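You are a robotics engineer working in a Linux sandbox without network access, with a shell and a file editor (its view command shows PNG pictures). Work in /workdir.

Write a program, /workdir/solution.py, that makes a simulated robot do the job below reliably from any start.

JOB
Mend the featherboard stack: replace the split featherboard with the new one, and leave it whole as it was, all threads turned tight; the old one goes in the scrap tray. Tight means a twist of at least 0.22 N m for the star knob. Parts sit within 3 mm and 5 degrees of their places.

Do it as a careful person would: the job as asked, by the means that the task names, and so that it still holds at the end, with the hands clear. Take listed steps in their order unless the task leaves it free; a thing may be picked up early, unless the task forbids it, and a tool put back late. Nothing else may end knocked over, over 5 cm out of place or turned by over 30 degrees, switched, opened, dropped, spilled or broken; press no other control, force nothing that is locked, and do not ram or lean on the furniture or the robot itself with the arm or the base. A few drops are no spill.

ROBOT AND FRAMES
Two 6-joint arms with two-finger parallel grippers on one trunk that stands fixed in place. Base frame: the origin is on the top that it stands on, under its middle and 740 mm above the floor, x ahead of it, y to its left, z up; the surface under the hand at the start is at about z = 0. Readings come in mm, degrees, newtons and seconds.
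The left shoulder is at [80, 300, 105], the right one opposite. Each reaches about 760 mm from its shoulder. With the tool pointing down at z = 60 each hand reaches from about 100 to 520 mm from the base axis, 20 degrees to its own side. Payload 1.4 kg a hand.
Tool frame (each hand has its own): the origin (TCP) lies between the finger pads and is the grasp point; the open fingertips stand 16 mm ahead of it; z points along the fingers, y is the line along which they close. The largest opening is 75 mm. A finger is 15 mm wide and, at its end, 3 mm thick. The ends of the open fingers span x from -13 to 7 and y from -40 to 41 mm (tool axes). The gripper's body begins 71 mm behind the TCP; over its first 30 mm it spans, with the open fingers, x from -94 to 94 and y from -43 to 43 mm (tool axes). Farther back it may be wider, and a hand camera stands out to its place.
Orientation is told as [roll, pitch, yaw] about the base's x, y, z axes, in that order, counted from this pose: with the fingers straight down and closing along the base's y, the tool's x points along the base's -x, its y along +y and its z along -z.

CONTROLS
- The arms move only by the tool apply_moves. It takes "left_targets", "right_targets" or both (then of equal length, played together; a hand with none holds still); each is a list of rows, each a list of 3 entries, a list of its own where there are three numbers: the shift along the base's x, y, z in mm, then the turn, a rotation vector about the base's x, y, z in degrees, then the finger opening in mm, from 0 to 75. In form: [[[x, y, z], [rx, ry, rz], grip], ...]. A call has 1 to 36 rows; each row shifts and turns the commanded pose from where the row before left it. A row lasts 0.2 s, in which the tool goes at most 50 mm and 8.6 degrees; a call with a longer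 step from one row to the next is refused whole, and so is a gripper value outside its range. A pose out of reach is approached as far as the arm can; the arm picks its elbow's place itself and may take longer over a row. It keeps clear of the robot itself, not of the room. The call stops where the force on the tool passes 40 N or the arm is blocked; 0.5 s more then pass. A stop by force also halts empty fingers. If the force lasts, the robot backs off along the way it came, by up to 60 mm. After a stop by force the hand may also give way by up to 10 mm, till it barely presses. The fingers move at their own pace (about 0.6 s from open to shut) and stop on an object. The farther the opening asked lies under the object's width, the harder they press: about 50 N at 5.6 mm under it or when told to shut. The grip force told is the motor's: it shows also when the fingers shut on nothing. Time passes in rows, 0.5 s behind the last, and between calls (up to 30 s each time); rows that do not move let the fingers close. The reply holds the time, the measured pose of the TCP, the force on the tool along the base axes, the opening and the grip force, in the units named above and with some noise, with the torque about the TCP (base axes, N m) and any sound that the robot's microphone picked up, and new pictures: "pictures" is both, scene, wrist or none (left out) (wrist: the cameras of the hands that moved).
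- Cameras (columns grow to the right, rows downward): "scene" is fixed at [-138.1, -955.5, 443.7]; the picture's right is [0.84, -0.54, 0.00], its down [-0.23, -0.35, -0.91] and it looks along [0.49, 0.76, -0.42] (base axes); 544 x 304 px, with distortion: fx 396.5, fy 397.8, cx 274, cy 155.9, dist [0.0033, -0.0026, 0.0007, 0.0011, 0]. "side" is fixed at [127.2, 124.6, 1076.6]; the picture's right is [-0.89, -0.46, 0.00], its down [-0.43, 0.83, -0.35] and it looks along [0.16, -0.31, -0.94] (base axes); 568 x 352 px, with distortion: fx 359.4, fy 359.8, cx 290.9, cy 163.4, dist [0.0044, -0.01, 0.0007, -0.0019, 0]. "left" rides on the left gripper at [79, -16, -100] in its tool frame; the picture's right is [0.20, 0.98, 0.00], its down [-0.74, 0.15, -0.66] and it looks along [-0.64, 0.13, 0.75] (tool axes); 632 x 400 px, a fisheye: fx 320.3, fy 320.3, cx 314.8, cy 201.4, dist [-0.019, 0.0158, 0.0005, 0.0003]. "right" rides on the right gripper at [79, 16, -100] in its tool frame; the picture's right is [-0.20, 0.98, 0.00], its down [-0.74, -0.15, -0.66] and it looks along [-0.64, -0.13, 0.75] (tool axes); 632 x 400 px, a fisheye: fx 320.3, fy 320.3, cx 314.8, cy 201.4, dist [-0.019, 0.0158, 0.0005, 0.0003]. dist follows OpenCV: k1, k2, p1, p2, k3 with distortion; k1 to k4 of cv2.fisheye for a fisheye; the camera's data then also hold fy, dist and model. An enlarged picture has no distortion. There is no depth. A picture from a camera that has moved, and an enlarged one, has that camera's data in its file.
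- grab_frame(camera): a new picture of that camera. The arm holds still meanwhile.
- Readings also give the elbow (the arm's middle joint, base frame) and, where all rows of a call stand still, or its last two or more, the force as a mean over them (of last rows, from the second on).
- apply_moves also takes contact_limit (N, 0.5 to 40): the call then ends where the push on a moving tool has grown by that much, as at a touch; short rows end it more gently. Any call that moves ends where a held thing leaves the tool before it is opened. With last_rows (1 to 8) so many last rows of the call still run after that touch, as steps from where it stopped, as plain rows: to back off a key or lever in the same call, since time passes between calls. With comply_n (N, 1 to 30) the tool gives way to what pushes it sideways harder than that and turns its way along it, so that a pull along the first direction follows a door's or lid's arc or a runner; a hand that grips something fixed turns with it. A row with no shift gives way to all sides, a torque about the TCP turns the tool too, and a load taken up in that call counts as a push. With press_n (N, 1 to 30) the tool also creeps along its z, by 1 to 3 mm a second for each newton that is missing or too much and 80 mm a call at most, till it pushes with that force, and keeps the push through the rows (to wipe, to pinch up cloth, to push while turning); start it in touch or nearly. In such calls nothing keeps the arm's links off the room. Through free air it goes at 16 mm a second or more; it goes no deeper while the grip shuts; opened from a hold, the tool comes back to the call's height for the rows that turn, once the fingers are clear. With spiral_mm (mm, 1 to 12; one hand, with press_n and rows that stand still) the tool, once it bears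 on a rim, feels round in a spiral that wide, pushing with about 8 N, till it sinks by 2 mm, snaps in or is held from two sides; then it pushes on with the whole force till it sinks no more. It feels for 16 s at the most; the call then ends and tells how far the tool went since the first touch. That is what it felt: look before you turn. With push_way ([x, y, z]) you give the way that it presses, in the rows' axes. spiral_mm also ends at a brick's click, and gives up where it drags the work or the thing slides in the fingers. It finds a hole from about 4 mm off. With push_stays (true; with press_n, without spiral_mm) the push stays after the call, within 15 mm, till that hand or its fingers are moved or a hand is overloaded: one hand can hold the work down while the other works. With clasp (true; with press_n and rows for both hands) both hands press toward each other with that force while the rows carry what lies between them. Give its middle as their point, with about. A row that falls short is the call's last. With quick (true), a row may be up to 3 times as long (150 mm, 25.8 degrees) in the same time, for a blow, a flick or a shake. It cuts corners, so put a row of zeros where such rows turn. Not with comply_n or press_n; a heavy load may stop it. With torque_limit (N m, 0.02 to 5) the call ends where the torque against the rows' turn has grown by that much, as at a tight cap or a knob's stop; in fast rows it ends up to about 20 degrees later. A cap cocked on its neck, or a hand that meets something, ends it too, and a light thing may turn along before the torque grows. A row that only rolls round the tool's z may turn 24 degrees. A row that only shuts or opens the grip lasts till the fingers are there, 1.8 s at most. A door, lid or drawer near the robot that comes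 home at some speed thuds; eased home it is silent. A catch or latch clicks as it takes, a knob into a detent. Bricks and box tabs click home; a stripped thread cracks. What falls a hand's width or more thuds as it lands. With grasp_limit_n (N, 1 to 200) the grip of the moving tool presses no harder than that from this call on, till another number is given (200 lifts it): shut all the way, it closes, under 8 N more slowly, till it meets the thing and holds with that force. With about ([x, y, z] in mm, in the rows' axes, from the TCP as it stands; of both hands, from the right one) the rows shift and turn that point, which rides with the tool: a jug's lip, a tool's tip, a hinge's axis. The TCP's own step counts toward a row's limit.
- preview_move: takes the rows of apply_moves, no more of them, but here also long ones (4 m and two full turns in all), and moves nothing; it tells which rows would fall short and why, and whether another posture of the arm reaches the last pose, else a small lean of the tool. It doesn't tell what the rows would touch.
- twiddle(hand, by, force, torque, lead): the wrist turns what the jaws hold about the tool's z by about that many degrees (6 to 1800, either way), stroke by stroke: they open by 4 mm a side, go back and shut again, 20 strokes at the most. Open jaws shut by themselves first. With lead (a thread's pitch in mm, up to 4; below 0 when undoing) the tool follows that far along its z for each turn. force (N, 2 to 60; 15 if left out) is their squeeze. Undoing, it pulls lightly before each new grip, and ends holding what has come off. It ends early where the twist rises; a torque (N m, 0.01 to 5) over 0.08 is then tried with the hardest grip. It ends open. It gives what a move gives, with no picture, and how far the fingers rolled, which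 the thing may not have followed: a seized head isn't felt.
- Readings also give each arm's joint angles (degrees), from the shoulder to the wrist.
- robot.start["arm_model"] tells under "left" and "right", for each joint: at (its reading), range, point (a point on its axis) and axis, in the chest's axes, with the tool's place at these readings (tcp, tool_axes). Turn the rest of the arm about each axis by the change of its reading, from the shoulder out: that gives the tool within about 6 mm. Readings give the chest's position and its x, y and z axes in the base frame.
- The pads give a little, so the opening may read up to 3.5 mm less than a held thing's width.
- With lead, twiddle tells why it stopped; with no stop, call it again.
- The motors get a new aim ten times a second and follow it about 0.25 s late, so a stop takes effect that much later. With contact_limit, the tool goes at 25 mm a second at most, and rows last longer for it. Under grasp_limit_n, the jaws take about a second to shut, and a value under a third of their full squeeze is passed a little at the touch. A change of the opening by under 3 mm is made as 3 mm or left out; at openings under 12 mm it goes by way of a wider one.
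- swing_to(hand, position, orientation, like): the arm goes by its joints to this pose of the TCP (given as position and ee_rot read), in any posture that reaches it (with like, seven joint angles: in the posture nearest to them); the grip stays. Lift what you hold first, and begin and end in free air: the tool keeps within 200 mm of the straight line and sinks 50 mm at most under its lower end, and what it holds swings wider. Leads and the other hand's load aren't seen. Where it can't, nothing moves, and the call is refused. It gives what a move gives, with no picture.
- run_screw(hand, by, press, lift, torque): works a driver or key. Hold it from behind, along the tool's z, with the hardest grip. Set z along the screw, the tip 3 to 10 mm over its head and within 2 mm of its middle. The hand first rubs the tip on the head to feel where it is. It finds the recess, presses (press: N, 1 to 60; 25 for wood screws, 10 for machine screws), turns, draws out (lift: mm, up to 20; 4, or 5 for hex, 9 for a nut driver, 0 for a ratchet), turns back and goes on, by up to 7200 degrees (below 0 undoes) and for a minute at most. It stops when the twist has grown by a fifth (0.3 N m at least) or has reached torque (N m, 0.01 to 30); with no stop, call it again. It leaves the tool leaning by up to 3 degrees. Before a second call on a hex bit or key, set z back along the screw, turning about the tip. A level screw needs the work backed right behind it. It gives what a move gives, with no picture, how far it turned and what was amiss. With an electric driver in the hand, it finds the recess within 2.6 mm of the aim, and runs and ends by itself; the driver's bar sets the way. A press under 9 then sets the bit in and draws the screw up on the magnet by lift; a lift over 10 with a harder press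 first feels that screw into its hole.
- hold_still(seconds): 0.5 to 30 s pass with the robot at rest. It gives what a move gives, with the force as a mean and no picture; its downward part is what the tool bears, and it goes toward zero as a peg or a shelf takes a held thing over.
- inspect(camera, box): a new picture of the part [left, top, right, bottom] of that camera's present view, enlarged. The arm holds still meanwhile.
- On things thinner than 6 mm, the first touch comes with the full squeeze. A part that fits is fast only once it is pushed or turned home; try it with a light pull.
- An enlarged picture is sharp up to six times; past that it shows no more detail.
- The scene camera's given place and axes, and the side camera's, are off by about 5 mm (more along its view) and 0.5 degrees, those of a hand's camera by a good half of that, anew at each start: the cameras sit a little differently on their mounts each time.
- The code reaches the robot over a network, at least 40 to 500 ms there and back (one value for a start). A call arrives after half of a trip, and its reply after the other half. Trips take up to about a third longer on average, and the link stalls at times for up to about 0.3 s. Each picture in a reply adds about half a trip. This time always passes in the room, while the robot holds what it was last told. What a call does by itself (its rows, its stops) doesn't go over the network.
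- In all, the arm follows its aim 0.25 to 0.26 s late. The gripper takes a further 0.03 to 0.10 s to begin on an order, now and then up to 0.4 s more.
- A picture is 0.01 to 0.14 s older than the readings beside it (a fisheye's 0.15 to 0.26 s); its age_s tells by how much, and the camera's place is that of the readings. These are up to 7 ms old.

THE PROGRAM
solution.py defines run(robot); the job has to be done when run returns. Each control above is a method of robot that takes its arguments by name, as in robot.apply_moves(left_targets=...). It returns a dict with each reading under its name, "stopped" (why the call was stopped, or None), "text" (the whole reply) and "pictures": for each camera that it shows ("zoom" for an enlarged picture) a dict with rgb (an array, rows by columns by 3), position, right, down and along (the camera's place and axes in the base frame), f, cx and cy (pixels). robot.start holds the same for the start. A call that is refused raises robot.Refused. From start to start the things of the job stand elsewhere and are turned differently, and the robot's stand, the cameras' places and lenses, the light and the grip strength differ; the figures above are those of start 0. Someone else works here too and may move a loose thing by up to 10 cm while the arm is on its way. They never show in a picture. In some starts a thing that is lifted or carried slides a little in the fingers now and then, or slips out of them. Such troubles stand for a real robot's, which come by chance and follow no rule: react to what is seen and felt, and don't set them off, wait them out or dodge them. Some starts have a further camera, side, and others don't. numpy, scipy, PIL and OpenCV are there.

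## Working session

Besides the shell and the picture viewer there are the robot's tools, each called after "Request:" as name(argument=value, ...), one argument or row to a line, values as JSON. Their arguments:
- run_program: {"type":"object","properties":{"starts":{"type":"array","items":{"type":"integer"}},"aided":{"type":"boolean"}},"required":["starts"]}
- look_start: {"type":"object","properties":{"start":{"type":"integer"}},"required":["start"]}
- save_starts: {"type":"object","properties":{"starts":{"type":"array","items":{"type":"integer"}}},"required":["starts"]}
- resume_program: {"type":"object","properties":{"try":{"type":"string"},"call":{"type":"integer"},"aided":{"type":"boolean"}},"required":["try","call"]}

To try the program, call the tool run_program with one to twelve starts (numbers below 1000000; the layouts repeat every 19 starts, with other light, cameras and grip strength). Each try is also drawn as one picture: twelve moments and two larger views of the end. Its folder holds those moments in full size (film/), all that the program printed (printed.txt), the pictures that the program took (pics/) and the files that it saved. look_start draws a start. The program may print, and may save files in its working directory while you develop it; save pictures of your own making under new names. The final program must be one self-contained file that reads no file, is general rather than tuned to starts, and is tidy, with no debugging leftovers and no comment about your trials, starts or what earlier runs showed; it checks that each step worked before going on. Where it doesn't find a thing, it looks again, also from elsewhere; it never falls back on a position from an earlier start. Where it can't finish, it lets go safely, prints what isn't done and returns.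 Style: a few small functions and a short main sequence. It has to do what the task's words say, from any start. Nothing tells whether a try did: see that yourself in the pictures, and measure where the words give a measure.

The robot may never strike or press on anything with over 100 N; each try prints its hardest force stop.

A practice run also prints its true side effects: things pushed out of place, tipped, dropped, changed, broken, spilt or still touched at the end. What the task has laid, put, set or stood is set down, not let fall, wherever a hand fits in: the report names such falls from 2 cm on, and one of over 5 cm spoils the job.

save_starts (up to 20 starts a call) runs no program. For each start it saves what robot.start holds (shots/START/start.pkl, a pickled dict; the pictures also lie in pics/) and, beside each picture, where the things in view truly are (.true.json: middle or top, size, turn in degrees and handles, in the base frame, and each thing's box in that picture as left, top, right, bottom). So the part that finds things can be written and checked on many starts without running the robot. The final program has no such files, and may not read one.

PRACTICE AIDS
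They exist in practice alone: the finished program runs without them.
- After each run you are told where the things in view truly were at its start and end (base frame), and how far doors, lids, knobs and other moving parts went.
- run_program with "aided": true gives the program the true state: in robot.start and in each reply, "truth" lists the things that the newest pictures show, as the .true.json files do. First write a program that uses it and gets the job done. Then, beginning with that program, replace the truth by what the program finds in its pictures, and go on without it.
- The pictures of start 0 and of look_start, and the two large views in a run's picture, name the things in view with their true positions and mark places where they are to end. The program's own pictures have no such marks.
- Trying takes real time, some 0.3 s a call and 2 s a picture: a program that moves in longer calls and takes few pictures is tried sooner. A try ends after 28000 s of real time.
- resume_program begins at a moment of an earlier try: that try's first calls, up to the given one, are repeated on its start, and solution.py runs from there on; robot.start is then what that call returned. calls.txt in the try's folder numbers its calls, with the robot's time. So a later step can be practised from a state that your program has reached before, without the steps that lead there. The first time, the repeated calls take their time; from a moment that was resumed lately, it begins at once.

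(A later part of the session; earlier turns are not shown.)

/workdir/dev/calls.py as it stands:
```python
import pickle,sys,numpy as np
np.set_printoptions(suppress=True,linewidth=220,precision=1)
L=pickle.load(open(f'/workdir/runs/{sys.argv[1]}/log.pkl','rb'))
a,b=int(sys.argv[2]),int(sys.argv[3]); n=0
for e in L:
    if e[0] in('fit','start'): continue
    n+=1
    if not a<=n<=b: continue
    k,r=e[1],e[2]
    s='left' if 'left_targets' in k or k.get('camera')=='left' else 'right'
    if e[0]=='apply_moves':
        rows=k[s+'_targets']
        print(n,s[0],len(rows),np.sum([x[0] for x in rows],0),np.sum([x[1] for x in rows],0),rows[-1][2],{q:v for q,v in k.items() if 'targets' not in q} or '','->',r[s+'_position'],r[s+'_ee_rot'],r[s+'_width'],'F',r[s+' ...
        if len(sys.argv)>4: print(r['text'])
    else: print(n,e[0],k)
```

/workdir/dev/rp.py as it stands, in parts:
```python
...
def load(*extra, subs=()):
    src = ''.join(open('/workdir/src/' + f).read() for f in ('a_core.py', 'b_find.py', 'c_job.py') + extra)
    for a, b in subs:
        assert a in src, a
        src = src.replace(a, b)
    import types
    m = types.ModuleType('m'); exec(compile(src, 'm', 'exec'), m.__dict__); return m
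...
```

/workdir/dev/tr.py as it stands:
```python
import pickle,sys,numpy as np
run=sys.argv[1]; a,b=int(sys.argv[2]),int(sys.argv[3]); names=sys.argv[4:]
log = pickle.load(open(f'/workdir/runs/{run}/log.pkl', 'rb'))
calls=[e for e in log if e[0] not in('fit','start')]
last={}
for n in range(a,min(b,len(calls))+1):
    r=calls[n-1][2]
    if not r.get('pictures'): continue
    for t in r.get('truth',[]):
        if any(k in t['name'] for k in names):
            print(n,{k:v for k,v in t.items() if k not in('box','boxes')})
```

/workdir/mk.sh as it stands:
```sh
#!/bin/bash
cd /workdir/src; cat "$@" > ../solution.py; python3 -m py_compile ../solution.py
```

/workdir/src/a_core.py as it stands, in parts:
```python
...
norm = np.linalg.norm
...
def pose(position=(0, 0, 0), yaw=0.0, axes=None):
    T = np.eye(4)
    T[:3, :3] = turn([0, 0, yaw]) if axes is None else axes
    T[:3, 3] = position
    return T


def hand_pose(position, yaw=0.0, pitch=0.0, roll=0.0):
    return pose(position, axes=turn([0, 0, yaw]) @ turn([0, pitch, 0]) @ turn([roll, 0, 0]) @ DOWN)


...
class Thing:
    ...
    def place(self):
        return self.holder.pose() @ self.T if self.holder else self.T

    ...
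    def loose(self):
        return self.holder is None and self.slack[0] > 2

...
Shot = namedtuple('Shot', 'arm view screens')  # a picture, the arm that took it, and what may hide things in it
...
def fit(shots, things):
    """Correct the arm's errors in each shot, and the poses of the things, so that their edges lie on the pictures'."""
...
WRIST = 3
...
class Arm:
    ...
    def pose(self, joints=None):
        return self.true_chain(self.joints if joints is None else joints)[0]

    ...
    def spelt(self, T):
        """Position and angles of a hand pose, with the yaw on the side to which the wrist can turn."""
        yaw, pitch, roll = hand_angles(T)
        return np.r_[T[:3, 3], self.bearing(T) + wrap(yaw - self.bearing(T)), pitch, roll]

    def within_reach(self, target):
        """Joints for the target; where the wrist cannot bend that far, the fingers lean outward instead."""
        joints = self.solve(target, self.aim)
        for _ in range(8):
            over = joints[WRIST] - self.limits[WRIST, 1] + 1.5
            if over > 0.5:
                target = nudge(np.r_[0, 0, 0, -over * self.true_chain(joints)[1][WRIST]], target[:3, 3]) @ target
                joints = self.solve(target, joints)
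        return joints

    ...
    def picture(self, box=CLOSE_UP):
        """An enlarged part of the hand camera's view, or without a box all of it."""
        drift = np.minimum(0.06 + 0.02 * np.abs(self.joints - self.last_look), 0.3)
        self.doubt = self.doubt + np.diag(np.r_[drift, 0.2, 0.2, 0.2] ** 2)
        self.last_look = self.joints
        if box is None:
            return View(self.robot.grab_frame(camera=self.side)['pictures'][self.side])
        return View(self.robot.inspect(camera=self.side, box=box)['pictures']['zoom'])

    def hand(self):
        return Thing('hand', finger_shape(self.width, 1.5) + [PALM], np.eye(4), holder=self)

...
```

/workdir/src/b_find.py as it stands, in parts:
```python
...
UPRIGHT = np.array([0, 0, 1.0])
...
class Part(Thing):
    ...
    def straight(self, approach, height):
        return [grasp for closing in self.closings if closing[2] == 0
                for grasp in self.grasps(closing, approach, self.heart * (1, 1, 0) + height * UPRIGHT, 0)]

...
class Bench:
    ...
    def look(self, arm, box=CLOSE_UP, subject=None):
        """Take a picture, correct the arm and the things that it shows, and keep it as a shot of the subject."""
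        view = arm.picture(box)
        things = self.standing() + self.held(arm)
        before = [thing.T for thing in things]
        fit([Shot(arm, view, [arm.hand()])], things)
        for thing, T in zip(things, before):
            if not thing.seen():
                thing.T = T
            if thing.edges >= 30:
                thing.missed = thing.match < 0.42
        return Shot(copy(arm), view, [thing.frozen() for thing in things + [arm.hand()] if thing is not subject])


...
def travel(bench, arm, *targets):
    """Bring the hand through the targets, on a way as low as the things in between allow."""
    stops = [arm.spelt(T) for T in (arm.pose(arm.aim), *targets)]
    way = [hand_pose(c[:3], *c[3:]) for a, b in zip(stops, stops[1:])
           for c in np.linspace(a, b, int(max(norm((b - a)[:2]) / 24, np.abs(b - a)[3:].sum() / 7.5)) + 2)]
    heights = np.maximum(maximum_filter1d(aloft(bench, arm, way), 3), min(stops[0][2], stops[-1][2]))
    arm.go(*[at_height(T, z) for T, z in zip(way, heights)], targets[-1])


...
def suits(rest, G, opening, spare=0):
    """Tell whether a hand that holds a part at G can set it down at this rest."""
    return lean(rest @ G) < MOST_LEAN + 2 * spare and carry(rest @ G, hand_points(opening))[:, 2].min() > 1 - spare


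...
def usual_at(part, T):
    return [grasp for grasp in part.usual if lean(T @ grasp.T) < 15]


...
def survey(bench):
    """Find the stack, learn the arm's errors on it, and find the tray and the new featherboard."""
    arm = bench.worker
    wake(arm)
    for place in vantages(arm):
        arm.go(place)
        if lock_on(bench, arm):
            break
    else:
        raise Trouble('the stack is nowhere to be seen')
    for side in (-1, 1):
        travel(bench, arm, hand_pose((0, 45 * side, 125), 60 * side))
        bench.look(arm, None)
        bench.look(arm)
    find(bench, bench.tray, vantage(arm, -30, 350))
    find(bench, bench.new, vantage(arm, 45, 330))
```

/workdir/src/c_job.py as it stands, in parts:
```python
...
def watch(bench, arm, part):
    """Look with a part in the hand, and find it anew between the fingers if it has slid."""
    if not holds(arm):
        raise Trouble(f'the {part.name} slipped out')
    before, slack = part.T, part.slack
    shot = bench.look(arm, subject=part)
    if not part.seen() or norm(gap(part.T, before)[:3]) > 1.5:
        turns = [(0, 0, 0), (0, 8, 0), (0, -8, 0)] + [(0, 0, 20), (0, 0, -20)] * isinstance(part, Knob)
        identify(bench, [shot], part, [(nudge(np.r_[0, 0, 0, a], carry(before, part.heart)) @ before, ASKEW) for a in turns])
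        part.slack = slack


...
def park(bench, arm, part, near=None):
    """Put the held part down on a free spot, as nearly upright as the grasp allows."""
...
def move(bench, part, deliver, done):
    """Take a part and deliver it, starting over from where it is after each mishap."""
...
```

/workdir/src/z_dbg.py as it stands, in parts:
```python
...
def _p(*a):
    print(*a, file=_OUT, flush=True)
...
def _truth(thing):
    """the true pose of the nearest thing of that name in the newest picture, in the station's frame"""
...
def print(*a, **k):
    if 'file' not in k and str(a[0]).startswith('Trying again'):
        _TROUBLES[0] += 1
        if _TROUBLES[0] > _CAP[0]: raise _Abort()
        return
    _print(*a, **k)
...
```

```bash
cd /workdir; python3 - <<'EOF'
import sys; sys.path.insert(0,'dev'); from ed import F
with F('a_core.py') as f:
    f.rep('''        self.doubt = self.doubt + np.diag(np.r_[drift, 0.2, 0.2, 0.2] ** 2)
''','''        sag = norm((self.pose() - self.pose(self.last_look))[2, :3])  # the hand's weight bears on the wrist anew
        self.doubt = self.doubt + np.diag(np.r_[drift, 0.2, 0.2, 0.2] ** 2 + (sag * np.array([0, 0, 0, 2, 2, 1, 0, 0, 2])) ** 2)
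''')
    f.rep('''        for _ in range(8):
            over = joints[WRIST] - self.limits[WRIST, 1] + 1.5
            if over > 0.5:
''','''        for _ in range(8):
            over = min(joints[WRIST] - self.limits[WRIST, 1] + 1.5, 4)
            if over > 0.5:
''')
with F('b_find.py') as f:
    f.rep('''        before = [thing.T for thing in things]
        fit([Shot(arm, view, [arm.hand()])], things)
''','''        before, doubt = [thing.T for thing in things], arm.doubt
        for _ in range(3):
            arm.doubt = doubt
            fit([Shot(arm, view, [arm.hand()])], things)
            if subject not in things or subject.match > 0.72 or not (subject.loose() or subject.holder):
                break
''')
    f.rep('''    """Bring the hand through the targets, on a way as low as the things in between allow."""
    stops = [arm.spelt(T) for T in (arm.pose(arm.aim), *targets)]
''','''    """Bring the hand through the targets, on a way as low as the things in between allow; it turns far only upright."""
    stops = [arm.spelt(T) for T in (arm.pose(arm.aim), *targets)]
    if abs(stops[-1][3] - stops[0][3]) > 45:
        stops = [stops[0], *[stop * (1, 1, 1, 1, 0, 0) for stop in stops], stops[-1]]
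''')
    f.rep('''    way = [hand_pose(c[:3], *c[3:]) for a, b in zip(stops, stops[1:])
           for c in np.linspace(a, b, int(max(norm((b - a)[:2]) / 24, np.abs(b - a)[3:].sum() / 7.5)) + 2)]
''','''    way = [hand_pose(c[:3], *c[3:]) for a, b in zip(stops, stops[1:])
           for c in np.linspace(a, b, int(max(norm((b - a)[:2]) / 24, np.abs(b - a)[3:].sum() / 7.5) + 0.7), endpoint=False)]
    way = [arm.pose(arm.aim), *way[1:], targets[-1]]
''')
    f.rep("[:, 2].min() > 1 - spare","[:, 2].min() > 0.5 - spare")
with F('c_job.py') as f:
    f.rep('''    bench.look(arm)
    if thing.missed:''','''    bench.look(arm, subject=thing)
    if thing.missed:''')
    f.rep('''    bench.look(arm)
    if part.missed:''','''    bench.look(arm, subject=part)
    if part.missed:''')
EOF
cat >> src/x14.py <<'EOF'
def mend(bench):
    survey(bench)
    arm, part = bench.worker, bench.new
    usual = part.usual
    for k in range(2):
        part.stages = part.stages[::-1]
        part.usual = usual if k else part.straight(UPRIGHT, 11.7)
        move(bench, part, lambda b, a, p: park(b, a, p, p.place()), lambda b, p: p.holder is None and bool(usual_at(p, p.T)))
        _p('END', _truth(part)); print('END', _truth(part))
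def clear_hands(bench): pass
EOF
./mk.sh a_core.py b_find.py c_job.py z_dbg.py x14.py
```

```text
(no output)
```

Request:
run_program(
  starts=[5,10],
  aided=true,
)

```text
start 5: the program ran to its end; ended at 285 s after 156 calls; force stops 0; side effects: none; picture: runs/032_start5/film.png
truly, at the start (base frame, mm): new featherboard middle [254.0, -32.0, 7.0], turned -57.0 degrees; spacer block middle [350.0, -250.0, 29.0], turned -90.0 degrees; red featherboard middle [359.0, -250.0, 45.0], turned -90.0 degrees; clamp bar middle [350.0, -250.0, 56.0], turned -90.0 degrees; star knob middle [350.0, -210.0, 73.0], turned -90.0 degrees; star knob middle [350.0, -290.0, 73.0], turned -90.0 degrees; split featherboard middle [359.0, -250.0, 13.0], turned -90.0 degrees; scrap tray top [345.0, -540.0, 4.0], turned -90.0 degrees; scrap tray middle [345.0, -540.0, 16.0], turned -90.0 degrees; leaflet middle [685.0, -232.0, 133.0], turned -86.0 degrees
truly, at the end (base frame, mm): new featherboard middle [242.0, -62.0, 7.0], turned -90.0 degrees; spacer block middle [350.0, -250.0, 29.0], turned -90.0 degrees; red featherboard middle [359.0, -250.0, 45.0], turned -90.0 degrees; clamp bar middle [350.0, -250.0, 56.0], turned -90.0 degrees; star knob middle [350.0, -210.0, 73.0], turned -90.0 degrees; star knob middle [350.0, -290.0, 73.0], turned -90.0 degrees; split featherboard middle [359.0, -250.0, 13.0], turned -90.0 degrees; scrap tray top [345.0, -540.0, 4.0], turned -90.0 degrees
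END (-105 216 7 yaw -120 tilt 180)
END (-108 188 7 yaw 0 tilt 0)
The stack is mended and the split featherboard is in the scrap tray.

start 10: the program ran to its end; ended at 202 s after 123 calls; force stops 0; side effects: none; picture: runs/032_start10/film.png
truly, at the start (base frame, mm): new featherboard middle [211.0, -80.0, 7.0], turned -166.0 degrees; spacer block middle [350.0, -200.0, 29.0], turned -90.0 degrees; red featherboard middle [359.0, -200.0, 45.0], turned -90.0 degrees; clamp bar middle [350.0, -200.0, 56.0], turned -90.0 degrees; star knob middle [350.0, -160.0, 73.0], turned -90.0 degrees; star knob middle [350.0, -240.0, 73.0], turned -90.0 degrees; split featherboard middle [359.0, -200.0, 13.0], turned -90.0 degrees; scrap tray top [345.0, -490.0, 4.0], turned -90.0 degrees; scrap tray middle [345.0, -490.0, 16.0], turned -90.0 degrees; leaflet middle [663.0, -190.0, 133.0], turned -81.0 degrees
truly, at the end (base frame, mm): new featherboard middle [149.0, -32.0, 7.0], turned 149.0 degrees; spacer block middle [350.0, -200.0, 29.0], turned -90.0 degrees; red featherboard middle [359.0, -200.0, 45.0], turned -90.0 degrees; clamp bar middle [350.0, -200.0, 56.0], turned -90.0 degrees; star knob middle [350.0, -160.0, 73.0], turned -90.0 degrees; star knob middle [350.0, -240.0, 73.0], turned -90.0 degrees; split featherboard middle [359.0, -200.0, 13.0], turned -90.0 degrees; scrap tray top [345.0, -490.0, 4.0], turned -90.0 degrees
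END (-147 136 7 yaw 29 tilt 180)
END (-201 168 7 yaw -121 tilt 0)
The stack is mended and the split featherboard is in the scrap tray.
```

```bash
cd /workdir; for s in 5 10; do python3 dev/lg.py 032_start$s 23 170 | grep -v "> regrasp\|< find" | cut -c1-130; echo; done
```

```text
> pick new (-103 213 0 0 0 33) c23 L10
> park new (-103 215 40 0 0 32) c36 L14
< set_down mid (-101 222 65) tilt 90 TRUE (-104 221 65 yaw -31 tilt 90) c43 L16
> pick new (-100 211 65 -90 0 60) c43 L16
> park new (-103 210 103 -92 -3 61) c55 L20
< set_down mid (-97 219 7) tilt 180 TRUE (-99 220 7 yaw -120 tilt 180) c62 L22
> pick new (-104 213 14 180 0 60) c68 L25
> park new (-105 211 52 -180 1 60) c81 L29
< set_down mid (-106 216 7) tilt 180 TRUE (-105 216 7 yaw -120 tilt 180) c88 L31
END (-105 216 7 yaw -120 tilt 180) L31
> pick new (-111 208 14 180 0 60) c88 L31
> park new (-108 209 55 180 0 61) c100 L35
< set_down mid (-118 202 65) tilt 90 TRUE (-114 201 65 yaw -30 tilt 90) c107 L37
> pick new (-117 190 65 -90 0 61) c107 L37
> park new (-112 191 107 -90 0 62) c119 L41 (1 fails)
< set_down mid (-106 185 7) tilt 0 TRUE (-105 185 7 yaw 0 tilt 0) c132 L46
> pick new (-115 185 0 0 0 0) c138 L49
> park new (-116 186 39 0 0 1) c149 L53
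< set_down mid (-111 189 7) tilt 0 TRUE (-108 188 7 yaw 0 tilt 0) c156 L55
END (-108 188 7 yaw 0 tilt 0) L55

> pick new (-142 128 0 0 0 -76) c23 L10
> park new (-142 125 39 0 0 -76) c37 L14
< set_down mid (-140 123 65) tilt 90 TRUE (-134 125 65 yaw 145 tilt 90) c44 L16
> pick new (-141 134 65 -90 0 -123) c44 L16
> park new (-131 136 106 -91 0 -125) c57 L20
< set_down mid (-145 135 7) tilt 180 TRUE (-146 134 7 yaw 30 tilt 180) c64 L22
> pick new (-138 137 14 180 0 -150) c70 L25
> park new (-141 136 52 -180 0 -149) c82 L29
< set_down mid (-148 136 7) tilt 180 TRUE (-147 136 7 yaw 29 tilt 180) c89 L31
END (-147 136 7 yaw 29 tilt 180) L31
> pick new (-140 140 14 180 0 -150) c89 L31
> park new (-143 141 53 -180 -1 -150) c102 L35
< set_down mid (-134 128 65) tilt 90 TRUE (-137 130 65 yaw 150 tilt 90) c109 L37
> pick new (-135 139 65 -90 0 -119) c109 L37
! pick: something is in the way of the right arm L38
END (-201 168 7 yaw -121 tilt 0) L41
```

```bash
cd /workdir; python3 dev/calls.py 032_start10 107 114 | cut -c1-200;  python3 dev/lg.py 032_start10 107 116 l | cut -c1-170; python3 dev/tr.py 032_start10 109 118 new | cut -c1-150
```

```text
107 r 4 [ 1.9 -0.3  6.1] [-0.6 -0.6  0.2] 74.0  -> [196.7, -59.2, 60.0] [-1.4, 46.4, 150.0] 74.1 F [-0.1, 0.0, 0.6] Tz -0.01 169.3 
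108 r 4 [-22.1  12.4  24.1] [0.1 0.1 0. ] 74.0  -> [177.2, -46.7, 84.2] [-2.0, 46.6, 149.7] 74.1 F [0.6, -1.1, -0.2] Tz 0.02 170.7 
109 inspect {'camera': 'right', 'box': [160, 0, 470, 310]}
110 r 36 [ 53.6 -30.2  76.5] [  24.    40.5 -125.6] 75.0  -> [230.3, -75.5, 160.6] [-0.6, -0.6, 23.8] 74.1 F [0.7, 1.3, -0.3] Tz 0.04 179.1 
111 r 21 [ 19.4 -13.8 -56.6] [ 22.8  38.  -49.7] 75.0  -> [247.5, -90.2, 105.9] [2.8, 42.9, -26.2] 74.1 F [-1.6, -0.7, -0.3] Tz -0.01 183.9 
112 inspect {'camera': 'right', 'box': [160, 0, 470, 310]}
113 r 3 [-16.4   7.7 -14.3] [-0.6  1.7 -1.2] 75.0  -> [236.5, -81.7, 95.8] [2.4, 43.4, -27.7] 74.1 F [2.0, 0.1, 4.2] Tz 0.22 185.4 
114 r 2 [-4.7 -0.9 -5.1] [-0.8  1.2 -0.1] 75.0  -> [236.4, -81.0, 95.0] [2.7, 43.2, -27.8] 74.1 F [5.7, -1.3, 8.9] Tz 0.31 186.4 
  look 37 c109 r (-165 146 83 150 46 0) [st 0.67/70] [old 1.00/18] [new 0.73/108 (3 0 0 1)]
< set_down mid (-134 128 65) tilt 90 TRUE (-137 130 65 yaw 150 tilt 90) c109 L37
> regrasp new (-135 139 65 -90 0 -119) c109 L37
> pick new (-135 139 65 -90 0 -119) c109 L37
  look 38 c112 r (-98 108 109 -27 44 2) [new 0.87/132 (-5 2 0 -1)]
! pick: something is in the way of the right arm L38
109 {'name': 'new featherboard', 'centre': [213.0, -70.0, 65.0], 'size': [130.0, 58.0, 14.0], 'yaw': 60.0, 'tilt': 90, 'foot_top_z': [0.0, 130.0]}
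112 {'name': 'new featherboard', 'centre': [213.0, -70.0, 65.0], 'size': [130.0, 58.0, 14.0], 'yaw': 60.0, 'tilt': 90, 'foot_top_z': [0.0, 130.0]}
```

```bash
cd /workdir; python3 - <<'EOF'
import pickle,sys,numpy as np; sys.path.insert(0,'dev')
from rp import *; m=load(); np.set_printoptions(suppress=True,precision=2)
log=pickle.load(open('/workdir/runs/032_start10/log.pkl','rb')); calls=[e for e in log if e[0] not in('fit','start')]
for n in (111,113,114,115):
    r=calls[n-1][2]; F=np.array(r['right_contact_force']); Q=np.array(r['right_torque'])*1000
    ro,pi,ya=r['right_ee_rot']; H=m.hand_pose(r['right_position'],ya,pi,ro)
    p=np.cross(F,Q)/(F@F); print(n,F,Q,'elbow',r['right_elbow'])
    if n==114:
        for s in range(-90,91,30):
            q=p+s*F/np.linalg.norm(F); print('   base',(q+H[:3,3]).round(),'tool',(H[:3,:3].T@q).round())
EOF
sed -n 1,40p src/x13.py
```

```text
111 [-1.6 -0.7 -0.3] [ 10.   0. -10.] elbow [186.9, -243.9, 341.0]
113 [2.  0.1 4.2] [-310. -420.  220.] elbow [180.9, -242.0, 342.9]
114 [ 5.7 -1.3  8.9] [-670. -810.  310.] elbow [180.1, -243.1, 343.9]
   base [ 248. -138.  -29.] tool [-112.  -48.   62.]
   base [ 264. -142.   -4.] tool [-106.  -42.   34.]
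   base [ 280. -146.   22.] tool [-101.  -37.    5.]
   base [ 296. -149.   47.] tool [-95. -31. -24.]
   base [ 312. -153.   72.] tool [-89. -26. -53.]
   base [ 329. -156.   97.] tool [-84. -20. -82.]
   base [ 345. -160.  122.] tool [ -78.  -14. -111.]
115 [3.6 0.  6.2] [-500. -550.  230.] elbow [179.1, -243.0, 344.0]


def mend(bench):
    survey(bench)
    arm = bench.worker
    lens = arm.robot.start['pictures']['scene']
    cam = pose(lens['position'], axes=np.array([lens['right'], lens['down'], lens['along']]).T)
    for k, (yaw, opening) in enumerate([(-32, 58), (-122, 58), (58, 0)]):
        arm.rest(opening)
        travel(bench, arm, hand_pose((-130, -200, 100), yaw))
        H = arm.as_read(arm.joints)
        u, v = View(lens).project(carry(inv(cam) @ H, [(0, 0, -90)]))[0]
        pic = arm.robot.inspect(camera='scene', box=[int(u - 75), max(int(v - 70), 0), int(u + 75), int(v + 70)])['pictures']['zoom']
        im = np.ascontiguousarray(pic['rgb'][..., ::-1]); cv2.imwrite(f'raw{k}.png', im)
        c = pose(pic['position'], axes=np.array([pic['right'], pic['down'], pic['along']]).T)
        pickle.dump((pic, H, opening), open(f'hand{k}.pkl', 'wb'))
    for opening, tests in ((58, [(0, -35, 0), (0, -48, 0), (0, -60, 0), (-50, 0, 60), (-50, 0, -60), (40, 42, 0), (40, 36, 0), (0, -35, 35)]), (0, [(-50, 0, 60), (-50, 0, -60), (40, 50, 0)])):
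        arm.rest(opening)
        for yaw, pitch, roll in tests:
            H = hand_pose((-110, 250, 0), yaw + 54, pitch, roll)
            low = carry(H, hand_points(opening))[:, 2].min()
            H = raised(H, -low)
            if arm.room(raised(H, 30)) < 2:
                _p('no room', yaw, pitch, roll); continue
            try:
                travel(bench, arm, raised(H, 30))
            except Trouble as e:
                _p('trouble', e); continue
            bench.look(arm, None)
            arm.play(arm.rows([raised(H, -14)], 4) + arm.rest())
            bench.look(arm, None)
            P = arm.pose(); pts = carry(P, hand_points(opening)); k = pts[:, 2].argmin()
            F, t = np.array(arm.reply['right_contact_force']), np.array(arm.reply['right_torque']) * 1000
            R = arm.as_read(arm.joints)[:3, :3]
            _p('TOUCH', opening, (yaw, pitch, roll), 'down(tool)', (-P[2, :3]).round(3), f'z {P[2, 3]:.1f} model clearance {pts[k, 2]:.1f}', hand_points(opening)[k].round(), 'F', F, 'line', (R.T @ np.cross(F, t) / (F @ F)).round(), (R.T @ unit(F)).round(2))
            arm.play(arm.rows([raised(H, 40)], 8) + arm.rest()); arm.learn_aim()
```

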